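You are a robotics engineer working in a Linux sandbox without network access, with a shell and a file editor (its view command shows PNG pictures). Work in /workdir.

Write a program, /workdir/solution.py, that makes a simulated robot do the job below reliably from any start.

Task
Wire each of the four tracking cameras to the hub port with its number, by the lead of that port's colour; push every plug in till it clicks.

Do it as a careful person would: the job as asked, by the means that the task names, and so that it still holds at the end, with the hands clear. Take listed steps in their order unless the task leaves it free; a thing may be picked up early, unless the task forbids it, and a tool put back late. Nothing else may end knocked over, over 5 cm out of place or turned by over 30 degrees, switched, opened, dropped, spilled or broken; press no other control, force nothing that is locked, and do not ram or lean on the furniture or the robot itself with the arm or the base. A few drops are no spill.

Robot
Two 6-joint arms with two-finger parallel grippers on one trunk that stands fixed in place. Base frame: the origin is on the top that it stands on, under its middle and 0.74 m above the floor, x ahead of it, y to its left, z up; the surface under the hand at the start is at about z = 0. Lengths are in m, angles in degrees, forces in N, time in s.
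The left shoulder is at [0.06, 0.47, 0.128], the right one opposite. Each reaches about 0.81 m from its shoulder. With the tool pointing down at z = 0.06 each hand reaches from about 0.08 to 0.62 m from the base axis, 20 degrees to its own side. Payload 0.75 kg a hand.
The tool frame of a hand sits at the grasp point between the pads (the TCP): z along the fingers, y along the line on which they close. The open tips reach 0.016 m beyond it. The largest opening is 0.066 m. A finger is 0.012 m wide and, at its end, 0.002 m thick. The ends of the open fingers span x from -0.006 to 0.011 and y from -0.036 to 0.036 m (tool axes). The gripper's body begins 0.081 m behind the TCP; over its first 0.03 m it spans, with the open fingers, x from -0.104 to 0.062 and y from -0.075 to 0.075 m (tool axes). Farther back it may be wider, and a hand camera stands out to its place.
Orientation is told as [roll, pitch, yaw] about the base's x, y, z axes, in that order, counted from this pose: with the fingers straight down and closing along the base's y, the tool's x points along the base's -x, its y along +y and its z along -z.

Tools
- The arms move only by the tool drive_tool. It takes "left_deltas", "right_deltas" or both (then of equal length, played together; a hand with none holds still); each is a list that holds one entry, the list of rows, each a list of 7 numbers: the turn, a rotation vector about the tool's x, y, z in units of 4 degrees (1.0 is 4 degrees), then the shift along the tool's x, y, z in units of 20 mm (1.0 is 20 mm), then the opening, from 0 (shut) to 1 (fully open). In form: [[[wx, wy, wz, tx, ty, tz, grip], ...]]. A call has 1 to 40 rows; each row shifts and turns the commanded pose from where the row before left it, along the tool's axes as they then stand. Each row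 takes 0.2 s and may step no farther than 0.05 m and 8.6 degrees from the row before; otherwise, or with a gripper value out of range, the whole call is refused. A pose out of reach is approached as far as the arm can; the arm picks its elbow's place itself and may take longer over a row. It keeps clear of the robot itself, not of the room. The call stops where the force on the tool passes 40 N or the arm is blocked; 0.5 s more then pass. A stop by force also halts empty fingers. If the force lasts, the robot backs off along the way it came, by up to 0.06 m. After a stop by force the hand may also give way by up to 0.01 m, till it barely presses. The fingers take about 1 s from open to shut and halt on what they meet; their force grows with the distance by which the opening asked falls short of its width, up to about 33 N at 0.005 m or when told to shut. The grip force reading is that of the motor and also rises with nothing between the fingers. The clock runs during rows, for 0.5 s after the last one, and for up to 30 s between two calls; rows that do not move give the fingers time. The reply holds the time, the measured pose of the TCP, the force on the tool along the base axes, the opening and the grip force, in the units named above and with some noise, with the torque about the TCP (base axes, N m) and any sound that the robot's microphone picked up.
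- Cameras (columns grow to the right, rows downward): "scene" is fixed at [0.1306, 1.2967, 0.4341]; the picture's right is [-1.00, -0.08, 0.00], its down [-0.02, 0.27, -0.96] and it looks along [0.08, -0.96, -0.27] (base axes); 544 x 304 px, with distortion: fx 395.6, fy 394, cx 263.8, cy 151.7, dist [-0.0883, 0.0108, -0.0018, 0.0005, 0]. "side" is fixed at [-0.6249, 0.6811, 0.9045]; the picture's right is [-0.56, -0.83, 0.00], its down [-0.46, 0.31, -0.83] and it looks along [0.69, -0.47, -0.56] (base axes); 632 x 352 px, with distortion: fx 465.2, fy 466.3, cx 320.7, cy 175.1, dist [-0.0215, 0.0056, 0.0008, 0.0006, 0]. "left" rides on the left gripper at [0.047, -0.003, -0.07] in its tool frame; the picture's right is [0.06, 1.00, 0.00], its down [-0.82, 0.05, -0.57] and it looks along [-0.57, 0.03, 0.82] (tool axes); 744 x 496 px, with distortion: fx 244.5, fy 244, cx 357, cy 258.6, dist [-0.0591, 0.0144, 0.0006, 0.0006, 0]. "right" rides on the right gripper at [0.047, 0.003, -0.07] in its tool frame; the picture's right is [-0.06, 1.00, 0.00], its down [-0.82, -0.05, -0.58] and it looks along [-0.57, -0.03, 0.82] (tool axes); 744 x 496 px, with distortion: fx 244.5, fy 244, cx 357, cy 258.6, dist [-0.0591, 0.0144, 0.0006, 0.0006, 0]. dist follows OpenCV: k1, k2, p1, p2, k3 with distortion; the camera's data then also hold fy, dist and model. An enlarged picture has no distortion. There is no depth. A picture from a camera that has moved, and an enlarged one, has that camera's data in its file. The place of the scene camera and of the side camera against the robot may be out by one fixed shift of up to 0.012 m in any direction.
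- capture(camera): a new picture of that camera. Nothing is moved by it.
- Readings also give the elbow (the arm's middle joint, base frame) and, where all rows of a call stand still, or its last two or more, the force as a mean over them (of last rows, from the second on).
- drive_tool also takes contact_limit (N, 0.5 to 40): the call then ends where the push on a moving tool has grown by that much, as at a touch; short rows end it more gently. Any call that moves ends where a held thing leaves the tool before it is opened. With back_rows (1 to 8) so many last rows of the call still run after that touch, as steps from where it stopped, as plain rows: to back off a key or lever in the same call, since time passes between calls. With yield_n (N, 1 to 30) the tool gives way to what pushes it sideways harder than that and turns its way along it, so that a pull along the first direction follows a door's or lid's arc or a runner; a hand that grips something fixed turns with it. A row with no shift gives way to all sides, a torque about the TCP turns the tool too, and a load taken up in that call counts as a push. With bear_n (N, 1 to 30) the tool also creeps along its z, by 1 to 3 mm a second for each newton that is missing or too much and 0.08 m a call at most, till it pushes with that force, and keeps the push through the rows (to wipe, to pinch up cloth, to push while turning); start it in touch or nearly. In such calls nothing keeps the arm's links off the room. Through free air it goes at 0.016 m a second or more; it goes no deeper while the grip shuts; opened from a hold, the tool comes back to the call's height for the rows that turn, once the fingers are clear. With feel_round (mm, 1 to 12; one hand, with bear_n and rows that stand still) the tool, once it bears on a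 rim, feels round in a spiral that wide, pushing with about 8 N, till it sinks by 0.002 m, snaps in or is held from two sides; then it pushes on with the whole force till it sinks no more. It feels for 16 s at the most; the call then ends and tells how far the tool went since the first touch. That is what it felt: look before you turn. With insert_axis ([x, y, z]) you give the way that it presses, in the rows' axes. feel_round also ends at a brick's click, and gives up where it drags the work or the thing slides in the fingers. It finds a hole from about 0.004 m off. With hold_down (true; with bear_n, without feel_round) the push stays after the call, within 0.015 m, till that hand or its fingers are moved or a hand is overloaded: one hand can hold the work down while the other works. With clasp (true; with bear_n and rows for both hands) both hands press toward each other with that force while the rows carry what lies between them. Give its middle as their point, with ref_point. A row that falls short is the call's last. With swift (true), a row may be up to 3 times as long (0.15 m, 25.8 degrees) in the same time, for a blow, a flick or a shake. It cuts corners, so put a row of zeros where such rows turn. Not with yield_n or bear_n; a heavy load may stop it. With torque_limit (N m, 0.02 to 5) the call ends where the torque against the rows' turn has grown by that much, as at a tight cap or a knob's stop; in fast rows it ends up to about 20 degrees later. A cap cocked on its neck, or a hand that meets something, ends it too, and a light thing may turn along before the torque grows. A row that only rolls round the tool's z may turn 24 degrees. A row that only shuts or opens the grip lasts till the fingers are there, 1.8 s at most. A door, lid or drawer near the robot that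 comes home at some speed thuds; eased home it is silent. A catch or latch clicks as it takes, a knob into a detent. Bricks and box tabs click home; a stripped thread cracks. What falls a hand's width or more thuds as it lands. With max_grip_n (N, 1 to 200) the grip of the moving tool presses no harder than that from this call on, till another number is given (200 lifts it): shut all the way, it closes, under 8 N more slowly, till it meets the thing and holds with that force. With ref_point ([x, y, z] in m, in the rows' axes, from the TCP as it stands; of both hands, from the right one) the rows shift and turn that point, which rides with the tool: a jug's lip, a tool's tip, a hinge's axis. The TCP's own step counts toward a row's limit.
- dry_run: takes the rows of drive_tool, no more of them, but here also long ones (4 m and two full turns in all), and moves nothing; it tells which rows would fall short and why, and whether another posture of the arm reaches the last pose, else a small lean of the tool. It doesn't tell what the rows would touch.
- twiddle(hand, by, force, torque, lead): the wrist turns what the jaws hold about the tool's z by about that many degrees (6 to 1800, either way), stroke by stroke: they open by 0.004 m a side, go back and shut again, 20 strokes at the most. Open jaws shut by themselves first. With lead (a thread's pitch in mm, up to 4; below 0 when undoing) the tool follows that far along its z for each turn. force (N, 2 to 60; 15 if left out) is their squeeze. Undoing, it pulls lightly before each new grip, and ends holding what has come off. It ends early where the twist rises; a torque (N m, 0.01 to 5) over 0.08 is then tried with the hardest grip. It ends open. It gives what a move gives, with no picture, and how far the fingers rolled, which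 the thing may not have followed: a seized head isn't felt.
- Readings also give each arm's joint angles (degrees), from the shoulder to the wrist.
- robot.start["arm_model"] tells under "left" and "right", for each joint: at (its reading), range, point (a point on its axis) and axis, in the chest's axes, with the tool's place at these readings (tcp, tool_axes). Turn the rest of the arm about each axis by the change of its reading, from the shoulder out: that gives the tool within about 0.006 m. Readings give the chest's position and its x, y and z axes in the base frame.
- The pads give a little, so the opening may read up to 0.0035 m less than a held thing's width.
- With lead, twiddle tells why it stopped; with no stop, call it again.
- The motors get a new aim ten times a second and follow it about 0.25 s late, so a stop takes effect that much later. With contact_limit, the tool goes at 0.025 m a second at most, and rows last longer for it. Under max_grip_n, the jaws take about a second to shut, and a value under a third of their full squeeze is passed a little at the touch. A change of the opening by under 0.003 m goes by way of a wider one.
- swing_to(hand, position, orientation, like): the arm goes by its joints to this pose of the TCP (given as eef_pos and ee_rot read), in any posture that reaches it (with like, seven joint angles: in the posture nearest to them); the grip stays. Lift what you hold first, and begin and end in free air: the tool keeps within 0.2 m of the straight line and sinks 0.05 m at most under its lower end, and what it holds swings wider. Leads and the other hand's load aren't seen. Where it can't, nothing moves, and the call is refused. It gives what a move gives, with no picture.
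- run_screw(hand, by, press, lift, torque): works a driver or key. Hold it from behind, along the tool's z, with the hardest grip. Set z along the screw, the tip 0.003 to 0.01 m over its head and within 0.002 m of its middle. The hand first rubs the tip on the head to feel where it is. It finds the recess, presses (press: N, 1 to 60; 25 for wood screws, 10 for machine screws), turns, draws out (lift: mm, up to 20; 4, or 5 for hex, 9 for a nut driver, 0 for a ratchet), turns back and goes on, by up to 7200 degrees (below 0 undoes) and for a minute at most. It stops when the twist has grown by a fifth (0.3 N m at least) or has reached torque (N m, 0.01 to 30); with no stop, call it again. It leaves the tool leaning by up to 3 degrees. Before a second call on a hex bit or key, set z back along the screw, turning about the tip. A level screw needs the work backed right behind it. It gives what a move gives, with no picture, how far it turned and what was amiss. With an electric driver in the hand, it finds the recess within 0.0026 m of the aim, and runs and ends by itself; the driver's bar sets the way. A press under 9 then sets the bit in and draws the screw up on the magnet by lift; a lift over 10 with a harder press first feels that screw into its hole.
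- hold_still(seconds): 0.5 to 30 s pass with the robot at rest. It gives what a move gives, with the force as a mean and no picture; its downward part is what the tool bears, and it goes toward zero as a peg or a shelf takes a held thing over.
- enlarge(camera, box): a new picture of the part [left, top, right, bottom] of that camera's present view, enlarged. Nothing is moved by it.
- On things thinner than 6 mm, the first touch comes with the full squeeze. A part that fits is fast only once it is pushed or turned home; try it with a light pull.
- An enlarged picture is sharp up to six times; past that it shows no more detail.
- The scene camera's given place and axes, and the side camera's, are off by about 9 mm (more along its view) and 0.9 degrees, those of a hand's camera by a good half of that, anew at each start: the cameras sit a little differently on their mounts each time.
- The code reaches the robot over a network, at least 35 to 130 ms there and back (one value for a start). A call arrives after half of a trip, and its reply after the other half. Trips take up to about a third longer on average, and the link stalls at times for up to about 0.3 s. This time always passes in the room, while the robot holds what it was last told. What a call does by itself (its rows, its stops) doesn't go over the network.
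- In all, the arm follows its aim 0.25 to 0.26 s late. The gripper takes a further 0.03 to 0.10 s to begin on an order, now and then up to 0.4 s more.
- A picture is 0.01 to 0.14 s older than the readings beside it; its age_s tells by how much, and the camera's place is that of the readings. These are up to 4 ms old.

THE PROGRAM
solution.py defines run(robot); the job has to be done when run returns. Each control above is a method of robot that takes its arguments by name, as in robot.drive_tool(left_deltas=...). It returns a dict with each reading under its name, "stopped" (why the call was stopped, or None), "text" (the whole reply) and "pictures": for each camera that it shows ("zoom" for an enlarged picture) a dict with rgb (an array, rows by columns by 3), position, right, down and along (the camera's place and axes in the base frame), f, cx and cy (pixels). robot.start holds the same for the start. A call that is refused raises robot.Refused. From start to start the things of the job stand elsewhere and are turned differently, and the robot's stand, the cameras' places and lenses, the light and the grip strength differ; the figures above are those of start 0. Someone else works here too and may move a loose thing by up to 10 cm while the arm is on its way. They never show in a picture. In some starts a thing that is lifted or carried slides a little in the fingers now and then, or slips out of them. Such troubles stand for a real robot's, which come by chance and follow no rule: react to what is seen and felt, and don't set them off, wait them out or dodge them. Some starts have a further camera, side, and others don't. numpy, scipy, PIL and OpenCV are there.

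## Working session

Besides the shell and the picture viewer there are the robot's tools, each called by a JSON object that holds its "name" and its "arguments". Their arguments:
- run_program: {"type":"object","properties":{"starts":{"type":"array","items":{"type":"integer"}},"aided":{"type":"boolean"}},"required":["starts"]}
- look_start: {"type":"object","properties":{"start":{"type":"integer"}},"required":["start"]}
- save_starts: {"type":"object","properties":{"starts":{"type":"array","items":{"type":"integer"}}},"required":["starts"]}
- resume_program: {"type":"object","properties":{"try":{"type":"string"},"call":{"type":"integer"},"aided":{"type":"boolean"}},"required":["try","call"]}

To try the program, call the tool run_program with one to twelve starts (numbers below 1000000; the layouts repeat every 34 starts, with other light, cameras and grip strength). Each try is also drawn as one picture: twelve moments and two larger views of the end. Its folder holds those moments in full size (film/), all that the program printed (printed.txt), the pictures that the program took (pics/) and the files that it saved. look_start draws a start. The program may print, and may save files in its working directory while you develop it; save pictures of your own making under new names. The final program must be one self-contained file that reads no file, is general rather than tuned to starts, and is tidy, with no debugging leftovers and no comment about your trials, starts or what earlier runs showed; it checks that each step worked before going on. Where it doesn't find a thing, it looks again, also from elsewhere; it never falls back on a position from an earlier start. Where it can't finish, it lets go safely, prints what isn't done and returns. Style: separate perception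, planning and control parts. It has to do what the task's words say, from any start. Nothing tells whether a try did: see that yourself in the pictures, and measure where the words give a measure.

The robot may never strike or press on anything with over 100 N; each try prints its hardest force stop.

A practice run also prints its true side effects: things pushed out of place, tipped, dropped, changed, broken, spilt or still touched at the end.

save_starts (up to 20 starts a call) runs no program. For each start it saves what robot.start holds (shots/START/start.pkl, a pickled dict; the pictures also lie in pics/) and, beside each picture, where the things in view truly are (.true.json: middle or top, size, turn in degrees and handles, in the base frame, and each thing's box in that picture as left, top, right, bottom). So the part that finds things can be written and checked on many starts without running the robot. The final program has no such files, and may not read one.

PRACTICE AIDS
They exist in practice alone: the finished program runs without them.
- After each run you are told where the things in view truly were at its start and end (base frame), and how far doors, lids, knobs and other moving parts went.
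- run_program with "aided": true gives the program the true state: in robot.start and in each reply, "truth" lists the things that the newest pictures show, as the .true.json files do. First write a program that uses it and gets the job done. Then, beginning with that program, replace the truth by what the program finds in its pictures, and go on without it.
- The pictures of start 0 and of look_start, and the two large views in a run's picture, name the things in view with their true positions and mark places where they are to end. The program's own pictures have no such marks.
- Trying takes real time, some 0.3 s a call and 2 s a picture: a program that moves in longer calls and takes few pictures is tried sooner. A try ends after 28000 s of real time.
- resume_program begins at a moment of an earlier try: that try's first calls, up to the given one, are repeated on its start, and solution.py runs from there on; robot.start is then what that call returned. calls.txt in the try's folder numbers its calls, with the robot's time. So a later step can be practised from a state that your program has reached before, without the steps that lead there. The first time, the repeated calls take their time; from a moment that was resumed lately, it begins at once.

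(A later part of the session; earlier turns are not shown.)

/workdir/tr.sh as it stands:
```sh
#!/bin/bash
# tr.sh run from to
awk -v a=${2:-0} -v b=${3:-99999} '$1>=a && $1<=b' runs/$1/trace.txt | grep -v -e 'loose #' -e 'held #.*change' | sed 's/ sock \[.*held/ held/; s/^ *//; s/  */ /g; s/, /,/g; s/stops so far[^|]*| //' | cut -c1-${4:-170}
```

```bash
cd /workdir; ./tr.sh 029_start24 0 9999 165 | grep -E 'TASK|shift|HANDED|pull|FAIL|enter F|home|NOT|cover|TRAP|False|pop|AGAIN|passed|blocked|SEAT|short' | sed 's/TASK //; s/socket //' | head -190 | cut -c1-135 | tail -150
```

```text
56 c30 yellow y -323 plug [274.7,-302.2,7.5] [0,0,-92] gap 89 tries 0 
61 c33 yellow y -323 plug [274.7,-302.2,7.5] [0,0,-92] gap 89 tries 0 
95 c58 home True [14.7,1.5,-1.4]
98 c61 yellow y 42 plug [320.7,335.5,7.5] [0,0,86] gap 56 tries 0 
98 c61 shift ('left','grasp(-90,28,0)','[260.0,180.0,7.5] [0,0,86]')
104 c64 yellow y 42 plug [307.5,243.6,2.3] [-3,0,71] gap 68 tries 1 
110 c67 yellow y 42 plug [307.5,243.6,2.3] [-3,0,71] gap 68 tries 1 
144 c92 home True [13.1,0.2,-1.6]
147 c95 blue y -200 plug [159.9,-445.6,7.5] [0,0,-101] gap 200 tries 0 
147 c95 shift None
153 c99 pull 31 ('right','grasp(180,25,-15)','[182.5,-387.6,3.0] [0,0,85]',[0.0,0.17,0.0])
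176 c116 pulled False
176 c116 blue y -200 plug [159.9,-445.6,7.5] [0,0,-101] gap 200 tries 1 
176 c116 shift None
181 c119 pull 35 ('right','grasp(180,25,-15)','[180.9,-379.6,3.0] [0,0,90]',[0.05,0.18,0.0])
204 c136 pulled False
204 c136 blue y -200 plug [159.9,-445.6,7.5] [0,0,-101] gap 200 tries 2 
204 c136 shift None
210 c139 pull 30 ('right','grasp(180,25,-15)','[177.3,-379.5,3.0] [0,0,88]',[0.05,0.18,0.0])
239 c160 pulled True
244 c162 blue y -200 plug [202.5,-273.9,7.5] [0,0,-107] gap 161 tries 3 
248 c165 blue y -200 plug [202.5,-273.9,7.5] [0,0,-107] gap 161 tries 3 
254 c167 covered ['yellow']
254 c167 blue y -200 plug [206.6,-279.7,-7.3] [11,-11,-106] gap 157 tries 4 
259 c169 covered ['yellow']
259 c169 blue y -200 plug [206.2,-279.9,1.5] [-2,0,-106] gap 158 tries 5 
266 c171 pull 27 ('right','grasp(0,10,0)','[220.6,-228.0,-3.0] [0,0,79]',[0.0,0.15,0.0])
276 c178 ! right stopped in row 3 (right hand): the force on the tool passed its limit at 47 N 
286 c185 pulled True
290 c187 blue y -200 plug [198.2,-134.1,7.5] [0,0,-126] gap 169 tries 6 
290 c187 shift ('left','grasp(0,25,0)','[240.0,-100.0,7.5] [0,0,-84]')
318 c207 red y 239 plug [195.3,404.1,7.5] [0,0,79] gap 183 tries 0 
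323 c211 red y 239 plug [195.3,404.1,7.5] [0,0,79] gap 183 tries 0 
323 c232 shift None
330 c236 pull 47 ('left','grasp(0,25,15)','[175.1,364.2,3.0] [0,0,78]',[0.07,-0.11,0.0])
340 c242 ! left stopped in row 1 (left hand): the force on the tool passed its limit at 47 N 
340 c242 ! move short left [186.1,350.9,38.4] [164,24,-108] wanted [184.0,355.8,30.4] [164,24,-108]
342 c243 ! left stopped in row 2 (left hand): the force on the tool passed its limit at 48 N 
342 c243 ! move short left [186.4,350.8,38.1] [165,24,-107] wanted [182.5,357.2,23.7] [164,24,-108]
343 c244 ! left stopped in row 1 (left hand): the force on the tool passed its limit at 52 N 
343 c244 ! move short left [187.9,351.0,37.8] [166,24,-108] wanted [182.0,357.5,21.8] [164,24,-108]
346 c247 ! left stopped in row 1 (left hand): the force on the tool passed its limit at 62 N 
346 c247 ! move short left [187.0,351.3,37.8] [165,24,-108] wanted [184.0,355.8,26.4] [164,24,-108]
347 c248 ! left stopped in row 2 (left hand): the force on the tool passed its limit at 53 N 
347 c248 ! move short left [185.7,351.0,38.1] [165,24,-107] wanted [182.5,357.2,19.7] [164,24,-108]
348 c249 ! left stopped in row 1 (left hand): the force on the tool passed its limit at 60 N 
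348 c249 ! move short left [187.5,350.9,37.4] [166,24,-107] wanted [182.0,357.5,17.8] [164,24,-108]
351 c251 pulled False
351 c251 red y 239 plug [195.3,404.1,7.5] [0,0,79] gap 183 tries 1 
354 c258 red y 239 plug [183.4,401.9,9.9] [1,-1,79] gap 195 tries 2 
382 c289 enter False 7 [-5.6,0.4,0.2] [-2.0,0.0,0.5] [-0.0,-0.8,-0.0] [0.3,-1.4,-0.9] [0.3,-2.3,-1.9]
402 c307 home True [12.8,0.7,-1.7]
404 c310 blue y -200 plug [240.0,-108.0,2.5] [0,0,-84] gap 128 tries 7 
412 c313 red y 103 plug [81.0,-235.9,7.5] [0,0,-101] gap 284 tries 0 
422 c318 red y 103 plug [81.0,-235.9,7.5] [0,0,-101] gap 284 tries 0 
427 c321 red y 103 plug [91.8,-254.8,-0.6] [3,0,-87] gap 273 tries 1 
461 c349 home True [13.4,0.3,-2.0]
464 c352 green y 368 plug [206.8,274.0,7.5] [0,0,89] gap 169 tries 0 
467 c355 green y 368 plug [206.8,274.0,7.5] [0,0,89] gap 169 tries 0 
472 c357 green y 368 plug [211.0,271.9,7.0] [-1,-3,61] gap 165 tries 1 
504 c382 home True [13.2,0.7,-2.0]
507 c385 green y -13 plug [249.6,-354.5,7.5] [0,0,-76] gap 113 tries 0 
514 c390 green y -13 plug [249.6,-354.5,7.5] [0,0,-76] gap 113 tries 0 
523 c395 blue y -63 plug [260.3,179.6,7.5] [0,0,88] gap 113 tries 0 
528 c398 blue y -63 plug [260.3,179.6,7.5] [0,0,88] gap 113 tries 0 
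536 c402 green y -13 plug [304.7,37.2,7.5] [0,0,16] gap 66 tries 1 
536 c402 shift ('left','grasp(0,25,0)','[260.0,60.0,7.5] [0,0,16]')
545 c405 covered ['yellow']
545 c405 green y -13 plug [322.9,39.6,6.5] [-1,-2,13] gap 48 tries 2 
545 c405 shift ('left','grasp(-90,28,0)','[260.0,40.0,6.5] [0,0,13]')
553 c407 covered ['yellow']
553 c407 green y -13 plug [317.2,35.1,3.4] [-4,-5,15] gap 53 tries 3 
559 c409 pull 12 ('left','grasp(180,-10,0)','[277.2,32.5,-1.1] [0,0,0]',[-0.05,0.1,0.0])
578 c420 ! left heard: pop
584 c425 pulled True
590 c427 green y -13 plug [271.9,109.6,7.5] [0,0,7] gap 100 tries 4 
594 c430 green y -13 plug [271.9,109.6,7.5] [0,0,7] gap 100 tries 4 
609 c440 TRAPPED #108 ['red']
615 c445 green y -13 plug [271.6,104.7,8.0] [3,-2,7] gap 101 tries 5 
617 c447 pull 0 None
617 c447 green y -13 plug [271.6,104.7,8.0] [3,-2,7] gap 101 tries 6 
650 c475 home True [12.9,0.1,-2.2]
653 c478 blue y -63 plug [200.5,362.4,7.5] [0,0,170] gap 177 tries 1 
653 c480 shift ('left','grasp(180,10,0)','[160.0,180.0,7.5] [0,0,114]')
658 c483 blue y -63 plug [212.1,363.7,9.8] [-6,11,161] gap 166 tries 2 
658 c484 shift ('left','grasp(0,25,15)','[220.0,180.0,7.5] [0,0,53]')
667 c486 blue y -63 plug [197.9,363.7,5.8] [-2,-1,161] gap 180 tries 3 
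667 c491 shift ('left','grasp(180,-10,0)','[120.0,200.0,5.8] [0,0,108]')
698 c510 blue y -63 plug [120.0,200.0,6.4] [0,0,108] gap 254 tries 4 
707 c513 blue y -63 plug [90.8,223.2,16.0] [-8,-3,151] gap 284 tries 5 
707 c513 shift ('left','grasp(180,25,0)','[140.0,180.0,7.5] [0,0,50]')
743 c532 blue y -63 plug [140.0,180.0,6.9] [0,0,50] gap 234 tries 6 
754 c535 blue y -200 plug [220.4,-142.4,3.2] [-3,1,-112] gap 146 tries 8 
762 c537 blue y -200 plug [259.7,-169.4,4.0] [-4,0,-116] gap 106 tries 9 
762 c537 shift ('right','grasp(180,10,0)','[220.0,-200.0,4.0] [0,0,-78]')
794 c558 blue y -63 plug [100.1,211.7,10.6] [-16,-1,95] gap 274 tries 7 
832 c584 home True [13.5,1.8,-0.6]
835 c587 blue y -200 plug [220.0,-200.0,7.1] [0,0,-78] gap 146 tries 10 
839 c589 blue y -200 plug [200.6,-196.7,5.3] [-2,-6,-138] gap 165 tries 11 
839 c589 shift ('right','grasp(180,25,0)','[240.0,-160.0,5.3] [0,0,-92]')
866 c607 blue y -200 plug [240.0,-160.0,7.0] [0,0,-92] gap 126 tries 12 
874 c609 blue y -200 plug [232.0,-153.9,5.9] [-4,-6,-129] gap 135 tries 13 
874 c609 shift ('right','grasp(180,10,0)','[180.0,-160.0,5.9] [0,0,-86]')
901 c627 blue y -200 plug [188.0,-160.0,7.5] [0,0,-86] gap 178 tries 14 
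909 c629 blue y -200 plug [187.1,-157.2,6.5] [0,-6,-135] gap 179 tries 15 
909 c629 shift ('right','grasp(180,25,0)','[160.0,-200.0,6.5] [0,0,-91]')
939 c647 blue y -200 plug [144.0,-248.0,6.6] [0,0,-91] gap 220 tries 16 
947 c649 blue y -200 plug [130.3,-249.4,4.5] [-4,-4,-123] gap 234 tries 17 
951 c652 blue y -200 plug [133.9,-243.0,9.0] [-2,-1,-123] gap 231 tries 18 
951 c652 shift ('right','grasp(180,25,0)','[160.0,-200.0,7.5] [0,0,-82]')
959 c654 blue y -200 plug [136.9,-248.1,3.6] [-1,-4,-122] gap 228 tries 19 
959 c655 shift ('right','grasp(180,10,0)','[120.0,-200.0,3.6] [0,0,-82]')
987 c675 blue y -200 plug [104.0,-200.0,5.7] [0,0,-82] gap 261 tries 20 
995 c677 blue y -200 plug [95.6,-215.1,6.5] [0,-5,-136] gap 270 tries 21 
995 c677 shift ('right','grasp(180,25,0)','[160.0,-220.0,6.5] [0,0,-91]')
1022 c695 blue y -200 plug [200.0,-188.0,4.9] [0,0,-91] gap 166 tries 22 
1030 c697 blue y -200 plug [183.5,-207.6,5.2] [-3,-4,-127] gap 182 tries 23 
1034 c699 blue y -200 plug [187.9,-202.2,9.8] [-1,-4,-128] gap 178 tries 24 
1034 c699 shift ('right','grasp(180,10,0)','[160.0,-160.0,7.5] [0,0,-85]')
1065 c719 blue y -200 plug [168.0,-160.0,7.0] [0,0,-85] gap 198 tries 25 
1073 c721 blue y -200 plug [160.0,-186.6,4.9] [-2,-5,-139] gap 206 tries 26 
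1073 c721 shift ('right','grasp(180,25,0)','[180.0,-140.0,4.9] [0,0,-93]')
1100 c739 blue y -200 plug [180.0,-140.0,5.7] [0,0,-93] gap 187 tries 27 
1108 c741 blue y -200 plug [167.8,-169.5,5.9] [0,-5,-143] gap 198 tries 28 
1108 c741 shift ('right','grasp(180,25,0)','[180.0,-220.0,5.9] [0,0,-96]')
1138 c759 blue y -200 plug [204.0,-196.0,5.7] [0,0,-96] gap 162 tries 29 
1156 c764 SEAT #188 green -6 0.5
1158 c766 SEAT #189 yellow 42 7.6
1161 c768 SEAT #190 red 90 1.3
1163 c770 SEAT #191 red 231 0.7
1166 c772 SEAT #192 green 362 0.3
1172 c775 SEAT #193 yellow -328 0.4
1175 c777 SEAT #194 blue -58 0.3
1191 c786 PUSHED AGAIN yellow False 5
1194 c788 yellow y 42 plug [268.1,132.5,7.5] [0,0,27] gap 105 tries 2 
1224 c814 home True [12.9,0.7,-1.9]
1229 c819 SEAT #203 green -6 0.5
1231 c821 SEAT #204 yellow 42 0.2
1234 c823 SEAT #205 red 90 1.3
1236 c825 SEAT #206 red 231 0.7
1239 c827 SEAT #207 green 362 0.3
1244 c830 SEAT #208 yellow -328 0.3
1248 c832 SEAT #209 blue -58 0.5
```

```bash
cd /workdir && wc -l src/*.py && cat src/h_plan.py
```

```text
   89 src/a_head.py
  149 src/b_view.py
  145 src/c_socket.py
  282 src/d_plug.py
   62 src/e_finger.py
  126 src/f_reach.py
  112 src/g_room.py
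  293 src/h_plan.py
  157 src/k_hand.py
  372 src/m_skills.py
  259 src/p_job.py
 2046 total
# ------------------------------------------------------------------------ grasps

HOVER = 0.07            # height over a grasp from which the plug is first looked at
STAND_OFF = 0.055       # from a plug's nose to its socket, where lining up begins
CARRY_GAP = 0.11        # least distance from the rail at which a plug is carried or put down
LEAD_SPAN = 0.56        # how far apart a lead's plugs may be without a pull
RELEASE = BODY[1] + 0.013       # an opening that leaves room round a plug
ENTRY_PITCHES = (25, 31, 19, 37, 42)
STEEPEST_PITCH = 43     # beyond it the hand's camera comes too near the table


class Grasp:
    """A way to hold a lying plug: by its sides (yaw 0 or 180) or end to end (yaw 90 or -90).

    End to end, the fingertips rest on the metal tip and the boot and pinch the top of the body.
    That needs no room beside the plug, and a change of pitch to `release_pitch` rolls it over.
    """

    def __init__(self, yaw, pitch, roll=0.0, release_pitch=None):
        self.yaw, self.pitch, self.roll = yaw, pitch, roll
        self.release_pitch = pitch if release_pitch is None else release_pitch
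        self.endwise = abs(yaw) == 90
        self.width = BODY[0] if self.endwise else BODY[1]
        self.opening = self.width + (0.011 if self.endwise else 0.013)
        self.cost = abs(pitch - 25) / 25 + abs(roll) / 20 + 1.5 * self.endwise

    def tool(self, plug, lift=0.0, shallow=False):
        """The tool's pose at the grasp, or `lift` before it; it leans with a tilted plug."""
        yaw, pitch, roll = heading(plug) + self.yaw, self.pitch, self.roll
        if not self.endwise:
            tilts = np.degrees(np.arcsin(plug[2, :2])) * (1 if self.yaw == 0 else -1)
            raised, rolled = np.where(np.abs(tilts) > (8, 12), tilts, 0)
            pitch = np.clip(pitch + raised, min(pitch, 0), STEEPEST_PITCH)
            roll = np.clip(roll + rolled, -25, 25)
        turn = tool_turn(yaw, pitch, roll)
        tips = np.array([(x, side * (self.opening / 2 + 0.002), 0.0165)
                         for x in (-0.003, 0.008) for side in (-1, 1)])
        middle = (0.003, 0, 0.0165) if self.endwise else (-0.0005, 0, 0.0135)
        depth = -0.004 if self.endwise else 0.002 if shallow and not roll else 0.006
        down = tool_turn(yaw, 0, roll)[:, 2]
        sink = (np.min((tips - middle) @ turn[2]) + depth) / -down[2]
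        way_in = tool_turn(yaw, pitch / 3, roll)[:, 2]
        return pose(plug[:3, 3] - turn @ middle + sink * down - lift * way_in, turn)

    def released(self):
        return Grasp(self.yaw, self.release_pitch)


def resting_height(plug):
    """The height at which a plug is put down: flat on the table, wherever it was taken."""
    return min(plug[2, 3], BODY[2] / 2)


def seated(socket, gap=-TIP[0]):
    """The pose of a plug whose nose is `gap` short of a socket; all the way in by default."""
    return socket @ pose((-gap - NOSE, 0, 0))


def neck(plug):
    """The piece of cable just behind a lying plug's boot."""
    place = apply(plug, (-0.04, 0, 0))
    return pose((*place[:2], np.clip(place[2], CABLE / 2, plug[2, 3])), rot("z", heading(plug)))


class Handover:
    """A way to set upright a plug that its lead's twist keeps on its side.

    One arm lifts it by the neck and leans over; the other takes it by its sides in the air.
    """

    def __init__(self, giver, lift, taker, grasp, flip):
        self.giver, self.lift, self.taker, self.grasp = giver, lift, taker, grasp
        self.flip = pose(turn=rot("x", flip))
        self.meeting = None

    def hold(self, plug):
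        """The giver's tool in the frame of the plug, the side that the taker comes from being up."""
        return inverse(plug @ self.flip) @ self.lift.tool(neck(plug))

    def spread(self, plug):
        """The angle about the plug's axis from the taker's fingers to the giver's."""
        fingers = self.hold(plug)[:3, 2]
        return float(np.degrees(np.arctan2(fingers[1], -fingers[2])))

    def take(self, plug, lift=0.0):
        return plug @ self.grasp.tool(np.eye(4), lift)


class Planner:
    """Chooses hands, grasps and places to put plugs down."""

    def __init__(self, rail, arms, clear_of_body):
        """`clear_of_body(arm, tools)` asks the robot whether it can go through these poses."""
        self.rail, self.arms, self.room = rail, arms, Room(rail, arms)
        self.clear_of_body = clear_of_body
        self.entries = {}

    def entry_options(self, socket):
        """The arms and pitches that push a plug into a socket without stretching needlessly."""
        if socket not in self.entries:
            options = []
            for arm, pitch in itertools.product(self.arms, ENTRY_PITCHES):
                tools = [Grasp(0, pitch).tool(seated(socket.rough, gap))
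                         for gap in (-0.02, STAND_OFF + 0.01)]
                if arm.reaches(*tools):
                    options.append((arm.spare_reach(tools[0]), arm, pitch))
            enough = min(0.035, max((spare for spare, _, _ in options), default=0) - 0.008)
            self.entries[socket] = [(arm, pitch) for spare, arm, pitch in options if spare >= enough]
        return self.entries[socket]

    def clearance(self, arm, grasp, plug):
        return min(self.room.clearance(arm.name, grasp.tool(plug, lift), grasp.opening)
                   for lift in (0, 0.03))

    def feasible(self, arm, grasp, plug, spare=0.0, room=0.014):
        """Whether an arm can make a grasp, with so much reach and room to spare."""
        tool = grasp.tool(plug)
        return (arm.spare_reach(tool) >= spare and self.clearance(arm, grasp, plug) >= room
                and arm.reaches(tool, arm.drawn_in(grasp.tool(plug, HOVER))))

    def allowed(self, arm, grasp, plug, margin=0.008):
        """Whether the robot, which keeps clear of its own body, lets an arm make a grasp."""
        if self.room.body_distance(plug[:3, 3]) > Room.ELBOW_ROOM:
            return True
        nearer = shifted(plug, margin * self.room.toward_body(plug[:3, 3]))
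        return self.clear_of_body(arm, [grasp.tool(nearer, lift) for lift in (HOVER, 0.03, -0.005)])

    def direct(self, plug, socket, spare=0.0):
        """The arm and grasp that take a plug straight to its socket, or None."""
        if on_side(plug):
            return None
        options = [(arm, Grasp(0, pitch, roll)) for arm, pitch in self.entry_options(socket)
                   for roll in ((0,) if spare else (0, 9, -9, 17, -17))]
        for arm, grasp in sorted(options, key=lambda option: option[1].cost):
            tool = grasp.tool(plug)
            if (arm.spare_reach(tool) >= spare and abs(arm.angles(tool)[0]) < 150
                    and self.feasible(arm, grasp, plug, spare, 0.014 + spare / 2)
                    and self.allowed(arm, grasp, plug)):
                return arm, grasp
        return None

    def shift(self, plug, socket, other_end):
        """The arm, grasp and place that bring a plug to where it can be taken directly, or None."""
        if on_side(plug):
            grasps = [Grasp(yaw, pitch, release_pitch=release) for yaw in (90, -90)
                      for pitch, release in ((-15, 42), (40, -17))]
        else:
            grasps = [Grasp(yaw, pitch, roll) for yaw in (0, 180) for pitch in (25, 10, 38, -10)
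                      for roll in (0, 15, -15)]
            grasps += [Grasp(yaw, pitch) for yaw in (90, -90) for pitch in (28, 36, 15)]

        def cost(option):
            short = (0.004 if option[1].endwise else 0.016) - self.clearance(*option, plug)
            return option[1].cost + (4 + 300 * short if short > 0 else 0)

        options = [(arm, grasp) for arm in self.arms for grasp in grasps
                   if self.feasible(arm, grasp, plug, room=-0.015 if grasp.endwise else 0.004)]
        options = (option for option in sorted(options, key=cost) if self.allowed(*option, plug))
        for arm, grasp in itertools.islice(options, 6):
            spot = self.spot(arm, grasp, plug, socket, other_end)
            if spot is not None:
                return arm, grasp, spot
        return None

    def handover(self, plug, socket):
        """A hand-over that ends with the plug in a hand that reaches its socket, or None."""
        plans = []
        for taker, giver in itertools.permutations(self.arms):
            pitches = [pitch for arm, pitch in self.entry_options(socket) if arm is taker]
            for pitch, roll, flip in itertools.product(pitches[:1], (0, 15, -15), (0, 180)):
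                plan = Handover(giver, Grasp(0, 35, roll), taker, Grasp(0, pitch), flip)
                if (98 < abs(plan.spread(plug)) < 150 and self.feasible(giver, plan.lift, neck(plug))
                        and self.allowed(giver, plan.lift, neck(plug))):
                    plans.append(plan)
        options = []
        for plan in plans:
            spread = plan.spread(plug)
            for x, y, yaw, pitch, share in itertools.product(
                    (0.22, 0.28), (-0.08, 0, 0.08), range(-150, 181, 30), (0, 30), (0.4, 0.5, 0.6)):
                meeting = pose((x, y, 0.12), rot("ZYX", (yaw, pitch, -share * spread)))
                cost = (abs(wrap(yaw - heading(plug))) / 60 + abs(yaw) / 120 + pitch / 30
                        + 5 * abs(share - 0.5) + 5 * distance(meeting, plug) + plan.lift.cost
                        + abs(abs(spread) - 120) / 20)
                options.append((cost, plan, meeting))
        for _, plan, meeting in sorted(options, key=lambda option: option[0]):
            if self.can_meet([(plan.giver, meeting @ plan.hold(plug)), (plan.taker, plan.take(meeting)),
                              (plan.taker, plan.take(meeting, 1.6 * HOVER))]):
                plan.meeting = meeting
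                return plan
        return None

    def can_meet(self, poses):
        """Whether two arms reach their (arm, tool) poses with ease and without crossing."""
        wrists = {arm.name: apply(tool, arm.wrist) for arm, tool in poses}
        if (wrists["left"][1] < wrists["right"][1] - 0.02
                or self.room.body_distance(np.array([*wrists.values()])).min() < 0.16
                or any(arm.spare_reach(tool) < 0.02 for arm, tool in poses)):
            return False
        postures = (arm.posture(tool) for arm, tool in poses)
        return (all(joints is not None and joints[5] > 35 for joints in postures)
                and all(self.room.clearance(arm.name, tool, RELEASE) > 0.025 for arm, tool in poses))

    def pull(self, plug, pieces, clutter, attempt):
        """The arm, grasp, piece of cable and step that draw a plug into the open, or None.

        Each further attempt begins with a piece that lies farther along the lead.
        """
        steps = np.array([length * rot("z", yaw)[:, 0] for yaw in range(0, 360, 15)
                          for length in np.arange(0.07, 0.2, 0.02)])
        grasps = [Grasp(yaw, pitch, roll) for roll in (0, 15, -15) for pitch in (10, -10, 25)
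                  for yaw in (0, 180)]
        ends = plug[:3, 3] + steps
        gain = (np.minimum(self.room.openness(ends), 0.01) - 0.1 * np.linalg.norm(steps, axis=1)
                - 0.04 * crowding(ends, np.full(len(ends), heading(plug)), clutter))
        pieces = [piece for piece in pieces if distance(piece, plug) > 0.04]
        for piece in pieces[attempt - 1:] + pieces[:attempt - 1]:
            merit = gain + np.minimum(self.room.openness(piece[:3, 3] + steps), 0)
            drawing = unit(steps) @ unit((piece - plug)[:3, 3]) > 0.4
            for grasp, arm in itertools.product(grasps, self.arms):
                if self.feasible(arm, grasp, piece, room=0.025) and self.allowed(arm, grasp, piece, 0.015):
                    for step in steps[drawing][np.argsort(-merit[drawing])]:
                        if self.feasible(arm, grasp, shifted(piece, step)):
                            return arm, grasp, piece, step
        return None

    def spot(self, arm, grasp, plug, socket, other_end, around=None, clutter=()):
        """The best place to put down a plug taken from `plug`; near `around`, if that is given."""
        if around is None:
            x, y, yaw = np.meshgrid(np.arange(0.12, 0.45, 0.02), np.arange(-0.5, 0.5, 0.02),
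                                    heading(plug) * np.array([1, 0.67, 0.33, 0]))
        else:
            steps = np.arange(-0.048, 0.0481, 0.008)
            x, y, yaw = np.meshgrid(around[0, 3] + steps, around[1, 3] + steps, heading(around))
        places, yaw = np.c_[x.ravel(), y.ravel(), np.full(x.size, resting_height(plug))], yaw.ravel()
        way = np.linalg.norm(places - (plug if around is None else around)[:3, 3], axis=1)
        cost = way + 0.0005 * np.abs(yaw - heading(plug)) + 0.2 * crowding(places, yaw, clutter)
        cost += 2 * on_side(plug) * np.abs(places[:, 1]) * (around is None)
        if other_end is not None:
            cost += 5 * np.maximum(np.linalg.norm(places - other_end, axis=1) - LEAD_SPAN + 0.04, 0)
        free = (self.room.openness(places) > 0) & ((way > 0.05) | (around is not None))
        taken_at, release = arm.angles(grasp.tool(plug))[0], grasp.released()
        for i in np.flatnonzero(free)[np.argsort(cost[free])]:
            spot = pose(places[i], rot("z", yaw[i]))
            tool = release.tool(spot)
            if (arm.spare_reach(tool) > 0.01 and abs(arm.angles(tool)[0] - taken_at) < 135
                    and self.direct(spot, socket, 0.035 if around is None else 0.02)
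                    and self.feasible(arm, release, spot)):
                return spot
        return None

    def next_task(self, plugs, most_tries):
        """The socket to fill next, its plug and where that lead's other end is; or None.

        What is begun is finished. Plugs near the rail go first, while no plug that is in hangs over
        them, and a plug waits for a lead across it that is yet to be moved. A lead is stiff, so of
        its two ends the one goes first whose move shoves the other one less.
        """
        tasks = []
        for colour in COLOURS:
            sockets = self.rail.of(colour)
            empty = [s for s in sockets if not s.filled]
            loose = sorted((p for p in plugs if p.colour == colour), key=lambda p: -p.score)
            loose = sorted(loose[:len(empty)], key=lambda p: p.pose[1, 3])
            if len(loose) == 1:
                empty = [min(empty, key=lambda s: distance(s.rough, loose[0].pose))]
            for socket, plug in zip(empty, loose):
                ends = [p.pose for p in loose if p is not plug] + [s.rough for s in sockets if s.filled]
                shove = (distance(ends[0], plug.pose) - distance(ends[0], socket.rough)
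                         if len(loose) == 2 else 0)
                place = plug.pose[:3, 3]
                waits = (plug.hidden
                         or any(not s.filled for c in plug.covers for s in self.rail.of(c))
                         or any(self.rail.gap(p.pose[:3, 3]) < min(0.09, self.rail.gap(place))
                                and abs((p.pose - socket.rough)[1, 3]) < 0.08 for p in plugs))
                cost = (min(self.rail.gap(place), self.room.body_distance(place) - 0.06, 0.15)
                        + 0.25 * max(shove, 0) + 0.3 * waits
                        - 0.15 * (socket.tries > 0) + 0.05 * max(socket.tries - 4, 0))
                if socket.tries < most_tries:
                    tasks.append((cost, socket, plug, ends[0][:3, 3] if ends else None))
        return min(tasks, key=lambda task: task[0])[1:] if tasks else None


def crowding(places, yaws, clutter):
    """How much other leads would be in the way of a plug at each place, from 0 to 1."""
    if not len(clutter):
        return np.zeros(len(places))
    off = (clutter[None, ::2] - places[:, None])[..., :2]
    cos, sin = np.cos(np.radians(yaws))[:, None], np.sin(np.radians(yaws))[:, None]
    along, across = cos * off[..., 0] + sin * off[..., 1], cos * off[..., 1] - sin * off[..., 0]
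    nearest = np.hypot(np.maximum(np.abs(along) - 0.02, 0), across).min(axis=1)
    return np.clip((0.03 - nearest) / 0.02, 0, 1)
```

```bash
cd /workdir && cat src/m_skills.py
```

```text
# ------------------------------------------------------------------------ looking for things

def look_down(hand, room, x, y):
    """A picture from above of the table round a place, or of as near it as the hand gets."""
    place = np.array([x, y, 0.22])
    out = (place - hand.arm.shoulder)[:2]
    if np.linalg.norm(out) < 0.2:
        yaw = np.degrees(np.arctan2(out[1], out[0]))
    else:
        yaw = 0.5 * np.degrees(np.arctan2(out[1], x + 0.2))
    ahead, past = rot("z", yaw)[:, 0], -0.04
    while room.body_distance(place + past * ahead) < 0.2:
        past += 0.01
    pitch = max(np.degrees(np.arctan2(0.05 - past, 0.29)) - 5, -22)
    hand.travel(pose(place + past * ahead, tool_turn(yaw, pitch)))
    return hand.look()


def map_round(view, place, half_size):
    """The table round a lying plug's place."""
    return TableMap(view, pose(place - BODY[2] / 2 * UP), (half_size, half_size))


def loose_plugs(table, rail, colours):
    """The plugs that lie on a map, without those that are plugged in."""
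    plugs, eye = [], table.view.eye
    for colour in colours:
        taken = [seated(s.rough)[:3, 3] - eye for s in rail.of(colour) if s.filled]
        for score, place in table.plugs(colour):
            sight = unit(place[:3, 3] - eye)
            gap = rail.gap(place[:3, 3])
            if (gap > (-0.025 if score > 0.82 else 0.02)
                    and all(np.linalg.norm(np.cross(sight, way)) > 0.035 for way in taken)):
                plugs.append(Plug(colour, place, score))
    return plugs


def hidden_plugs(table, room, colours):
    """Where leads on a map run up to an arm's foot, which may hide their plugs."""
    plugs = []
    for colour in colours:
        places = table.lead(colour)
        places = places[room.foot_distance(places) < 0.135]
        if len(places) > 20:
            nearest = places[np.argmin(room.foot_distance(places))]
            plugs.append(Plug(colour, pose((*nearest[:2], BODY[2] / 2)), 0.3, hidden=True))
    return plugs


def sight_plug(view, rail, plug, radius):
    """Bring a plug up to date from a close picture; False if that doesn't show it."""
    finds = loose_plugs(map_round(view, plug.pose[:3, 3], radius), rail, [plug.colour])
    for find in sorted(finds, key=lambda find: 2 * distance(find.pose, plug.pose) - find.score):
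        fitted, seen = measure_lying(view, plug.colour, find.pose, on_side(plug.pose))
        if seen > 0.4:
            plug.pose, plug.score = fitted, 1 + seen
            plug.covers = leads_across(view, plug.colour, fitted, 0.022)
            plug.crowded = lead_beside(view, plug.colour, fitted)
            return True
    return False


def sight_piece(view, colour, piece):
    """The piece of cable that a close picture shows nearest to where one was seen, or None."""
    table = TableMap(view, shifted(piece, -CABLE / 2 * UP), (0.045, 0.045))
    found = min(table.pieces(colour), key=lambda other: distance(other, piece), default=None)
    if found is not None and found[:3, 0] @ piece[:3, 0] < 0:
        found = found @ pose(turn=rot("z", 180))
    return found


def seen_empty(view, colour, place, slack):
    """The pose of an empty socket that a picture shows within `slack` of a pose, or None."""
    faces = [place @ pose((x, 0, 0)) for x in np.arange(-slack, slack + 0.001, 0.01)]
    finds = find_sockets(view, faces, slack + 0.03, slack + 0.02, [colour])
    return finds[0][1] if finds else None


def sight_socket(hand, socket, pitch):
    """Measure a socket from where the hand will line a plug up with it; False if it isn't seen."""
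    hand.grip = 1.0
    for gap, lift in ((0.04, 0.025), (0.08, 0.045)):
        hand.travel(shifted(Grasp(0, pitch).tool(seated(socket.rough, gap)), lift * UP))
        found = seen_empty(hand.look(), socket.colour, socket.rough, 0.03)
        if found is not None:
            fitted, seen = fit_socket(hand.look(found[:3, 3], 250), socket.colour, found,
                                      [0.01] * 3 + [5] * 3)
            socket.close[hand.name] = fitted if seen.mean() > 0.6 else found
            return True
    return False


# ------------------------------------------------------------------------ taking and putting down

def descend(hand, grasp, place, shallow=False):
    """Bring the open fingers down round a plug or a cable; False if they don't get there."""
    for lift in (0.018, 0.009):
        goal = grasp.tool(place, lift, shallow)
        hand.move(goal, step=0.01, rest=0)
        if np.linalg.norm((hand.tool - goal)[:2, 3]) > 0.003:
            hand.move(grasp.tool(place, lift - 0.002, shallow), rest=0)
    if distance(hand.tool, goal) > 0.009:
        return False
    hand.lower(grasp.tool(place, -0.005 if grasp.endwise else -0.002, shallow))
    return True


def close_in(hand, rail, plug, grasp):
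    """Bring the open fingers round a plug from the hover; False if that fails."""
    first = plug.pose
    for _ in range(2):
        hand.move(grasp.tool(plug.pose, 0.028))
        before = plug.pose
        if (not sight_plug(hand.look(plug.pose[:3, 3], 420), rail, plug, 0.045)
                or distance(first, plug.pose) > 0.03 or on_side(first) != on_side(plug.pose)):
            break
        if distance(before, plug.pose) < 0.012:
            return descend(hand, grasp, plug.pose, plug.crowded)
    return False


def grip_plug(hand, plug, grasp):
    """Shut the fingers and lift; False if they don't hold the plug."""
    hand.set_opening(0)
    narrow = not grasp.endwise and hand.opening < grasp.width - PAD_GIVE
    if narrow and hand.opening > BODY[2] - 0.003:
        plug.pose = pose(plug.pose[:3, 3], rot("z", heading(plug.pose)) @ rot("x", 90))
    if narrow or not -0.005 < hand.opening - grasp.width < 0.0015:
        hand.set_opening(grasp.opening)
    hand.back_away(0.04)
    return hand.holds()


def lift_alone(hand, plug, grasp):
    """Check that no other lead has come up with a plug; if one has, put both back."""
    taken_at = grasp.tool(plug.pose, 0, plug.crowded)
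    plug.covers = leads_across(hand.look(), plug.colour,
                               hand.tool @ inverse(taken_at) @ plug.pose, 0.01)
    if plug.covers:
        set_down(hand, taken_at)
    return not plug.covers


def set_down(hand, tool):
    """Lower what the hand holds from above a pose until it rests, and let go."""
    for lift in (0.02, 0.012):
        hand.move(shifted(tool, lift * UP), step=0.02, rest=0)
    hand.lower(shifted(tool, -0.002 * UP))
    hand.set_opening(hand.opening + 0.013)
    hand.back_away()


def grip_cable(hand, grasp, piece):
    """Shut the fingers on a piece of cable from just above it; False, and clear, if that fails."""
    for depth in (0.004, 0.008):
        if descend(hand, grasp, shifted(piece, -depth * UP)):
            hand.set_opening(0)
            if 0.001 < hand.opening < CABLE + 0.003:
                return True
        hand.set_opening(grasp.opening)
    hand.back_away()
    return False


def pull_lead(hand, colour, piece, grasp, step):
    """Take a lead by a piece of its cable and draw it along by a step; False if that fails."""
    hand.grip = grasp.opening / FULL_OPENING
    for lift in (HOVER, 0.028):
        hand.travel(grasp.tool(piece, lift))
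        piece = sight_piece(hand.look(), colour, piece)
        if piece is None:
            return False
    if not grip_cable(hand, grasp, piece):
        return False
    start = hand.tool
    drawn = hand.move(shifted(start, 0.02 * UP), shifted(start, step + 0.02 * UP), step=0.015)
    set_down(hand, shifted(hand.tool, (start[2, 3] + 0.004 - hand.tool[2, 3]) * UP))
    return drawn


def take_hanging(hand, colour, plan, plug):
    """Take a plug by its sides where it hangs, near the given pose; False if that fails."""
    hand.grip = plan.grasp.opening / FULL_OPENING
    if not (hand.sweep(plan.take(plug, 1.6 * HOVER)) and hand.move(plan.take(plug, HOVER))):
        return False
    for lift, width in ((0.03, 600), (0.018, 420)):
        plug = measure_hanging(hand.look(plug[:3, 3], width), colour, plug)
        if plug is None or not hand.move(plan.take(plug, lift), step=0.015):
            return False
    for lift in (0.012, 0.006, 0.002, 0):
        hand.move(plan.take(plug, lift), step=0.01, rest=0)
    hand.set_opening(0)
    return -PAD_GIVE < hand.opening - BODY[1] < 0.003


def hand_over(giver, taker, rail, plug, plan):
    """Pass a plug on its side to the taker; False, with the plug put back, if that fails."""
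    giver.grip = plan.lift.opening / FULL_OPENING
    for lift, radius in ((HOVER, 0.13), (0.028, 0.045)):
        giver.travel(plan.lift.tool(neck(plug.pose), lift))
        before = plug.pose
        if not sight_plug(giver.look(), rail, plug, radius) or distance(before, plug.pose) > 0.03:
            return False
    if abs(plan.spread(plug.pose)) < 90 or not grip_cable(giver, plan.lift, neck(plug.pose)):
        return False
    taken_at = giver.tool
    hold = inverse(plug.pose @ plan.flip) @ taken_at
    giver.move(shifted(taken_at, 0.08 * UP), step=0.025)
    giver.sweep(plan.meeting @ hold)
    giver.move(plan.meeting @ hold)
    passed = take_hanging(taker, plug.colour, plan, giver.tool @ inverse(hold))
    leaving = giver if passed else taker
    leaving.set_opening(RELEASE)
    leaving.move(leaving.tool @ pose((0, 0, -0.07)), step=0.02, rest=0)
    leaving.park()
    if passed:
        taker.sweep(taker.arm.drawn_in(pose(taker.tool[:3, 3], tool_turn(0, plan.grasp.pitch))))
    else:
        giver.sweep(shifted(taken_at, 0.08 * UP))
        set_down(giver, taken_at)
    return passed


# ------------------------------------------------------------------------ plugging in


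class Entry:
    """The way of a held plug into its socket.

    The readings turn what the camera sees by some degrees. So the plug is lined up with the socket
    as that is seen, but moved level and square to the rail.
    """

    # Where the nose aims on each try, left of and above the socket's middle.
    AIMS = ((0, 0.0005), (0, 0.0015), (0, -0.0005), (0, 0.001))

    def __init__(self, hand, socket, held):
        self.hand, self.colour = hand, socket.colour
        self.held = self.meant_hold = held
        self.seen = socket.close[hand.name]
        self.mouth = self.seen[:3, 3]
        self.level = socket.rough[:3, :3]
        self.way = self.level[:, 0]

    def nose(self):
        return apply(self.hand.tool @ self.held, (NOSE, 0, 0))

    def offset(self):
        """How far the nose is in, left of and above the socket's middle."""
        return (self.nose() - self.mouth) @ self.level

    def tool(self, gap, aim=(0, 0)):
        """The tool's pose that puts the nose `gap` before the socket."""
        nose = pose(self.mouth + self.level @ (-gap, *aim), self.seen[:3, :3])
        return nose @ inverse(self.held @ pose((NOSE, 0, 0)))

    def look_from(self, gap, drop=0.0):
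        self.hand.move(self.tool(gap, (0, -drop)), step=0.01)
        return self.hand.look(apply(self.hand.tool @ self.held, (0.012, 0, 0)), 300)

    def sight_mouth(self, view):
        tool = self.hand.tool
        socket = measure_socket(view, self.colour, self.seen,
                                hidden_by_hand(view, tool, tool @ self.held))
        if socket is not None:
            self.seen = pose(socket[:3, 3], self.seen[:3, :3])
            self.mouth = self.nose() - self.level @ apply(inverse(self.seen), self.nose())

    def stand_off_drop(self):
        """How far below the socket the plug has to be for their outlines not to touch."""
        sight = BODY / 2 - apply(inverse(self.meant_hold), self.hand.mount[:3, 3])
        passing = BODY[2] / 2 + sight[2] / sight[0] * (TIP[0] + STAND_OFF)
        return np.clip(passing + FRAME_OUTER[1] / 2 + 0.009, 0, 0.016)

    def sight_hold(self):
        """Measure how the plug is held; False if the pictures don't show that."""
        drop, known = self.stand_off_drop(), False
        for _ in range(3):
            view = self.look_from(STAND_OFF, drop)
            plug = measure_held(view, self.colour, self.hand.tool @ self.meant_hold)
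            known = plug is not None
            if known:
                self.held = inverse(self.hand.tool) @ plug
            self.sight_mouth(view)
            if known and self.offset()[2] < 0.005 - drop:
                break
        return known

    def has_room(self):
        """Whether the plug, as it is held, goes home before the fingers meet the socket's face."""
        ahead = apply(inverse(self.held), gripper_points(self.hand.opening))
        return (ahead[ahead[:, 2] < 0.08, 0].max() < BODY[0] / 2 - 0.002
                and self.hand.arm.spare_reach(self.tool(-TIP[0])) > -0.012)

    def line_up(self):
        """Come from the stand-off to near the socket; False if the plug is badly held."""
        if not (self.hand.holds() and self.sight_hold() and self.has_room()):
            return False
        for gap in (0.032, 0.016):
            self.sight_mouth(self.look_from(gap))
        return self.hand.holds()

    def enter(self, aim):
        """Ease the nose into the socket's middle; False if it meets the rim instead."""
        for gap in (0.011, 0.008, 0.006, 0.005, 0.004, 0.0035):
            self.hand.move(self.tool(gap, aim), step=0.01, rest=0)
            if gap < 0.007 and np.linalg.norm(self.offset()[1:] - aim) < 0.0009:
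                break
        for depth in (-0.002, 0.001, 0.004, 0.007):
            self.hand.move(self.tool(-depth, aim), step=0.004, rest=0)
        return self.offset()[0] > 0.0025

    def push_home(self):
        """Push the plug in until it clicks; False if it doesn't."""
        clicks = self.hand.clicks
        for force in (16, 22):
            self.hand.bear(self.way, force, 2, feel_round=3)
            depth, left, _ = self.offset()
            if self.hand.clicks > clicks or not 0.5 < depth / TIP[0] < 1.3 or abs(left) > 0.006:
                break
        return self.hand.clicks > clicks

    def withdraw(self):
        for gap in (0.004, 0.012, 0.025, STAND_OFF):
            self.hand.move(self.tool(gap), step=0.008, rest=0)


def plug_in(hand, rail, socket, grasp):
    """Carry a held plug to its socket and push it home; if that fails, it stays in the hand."""
    entry = Entry(hand, socket, inverse(Grasp(0, grasp.pitch).tool(np.eye(4))))
    if not hand.carry(entry.tool(STAND_OFF, (0, -entry.stand_off_drop())), rail):
        return False
    for aim in Entry.AIMS:
        if not entry.line_up():
            break
        if entry.enter(aim) and entry.push_home():
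            socket.pushed_by, socket.pushed_at = hand.name, hand.tool
            socket.close[hand.name] = entry.seen
            hand.set_opening(RELEASE)
            hand.back_away()
            return seen_empty(hand.look(), socket.colour, entry.seen, 0.01) is None
        entry.withdraw()
    return False


def sight_seat(hand, socket):
    """How far a plug stands out of its socket, seen from above; None if that isn't seen."""
    yaw, pitch, _ = tool_angles(socket.pushed_at)
    seen = socket.close[hand.name]
    hand.grip = 1.0
    hand.travel(pose(socket.pushed_at[:3, 3] + (-0.008, 0, 0.06), tool_turn(yaw, pitch - 13)))
    return measure_seat(hand.look(seen[:3, 3], 200), socket.colour, seen)


def push_again(hand, socket):
    """Take hold of a plug where it was let go and push it once more; False if none is there."""
    way = socket.rough[:3, 0]
    tool = shifted(socket.pushed_at, -0.004 * way)
    away = unit(UP - tool[:3, 2])
    hand.grip = RELEASE / FULL_OPENING
    hand.travel(shifted(tool, 0.05 * away))
    for lift in (0.025, 0.012, 0.005, 0):
        hand.move(shifted(tool, lift * away), step=0.01, rest=0)
    hand.set_opening(0)
    there = hand.holds()
    if there:
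        hand.bear(way, min(16 + 3 * socket.pushes, 22), 2, feel_round=2)
    hand.set_opening(RELEASE)
    hand.back_away()
    return there
```

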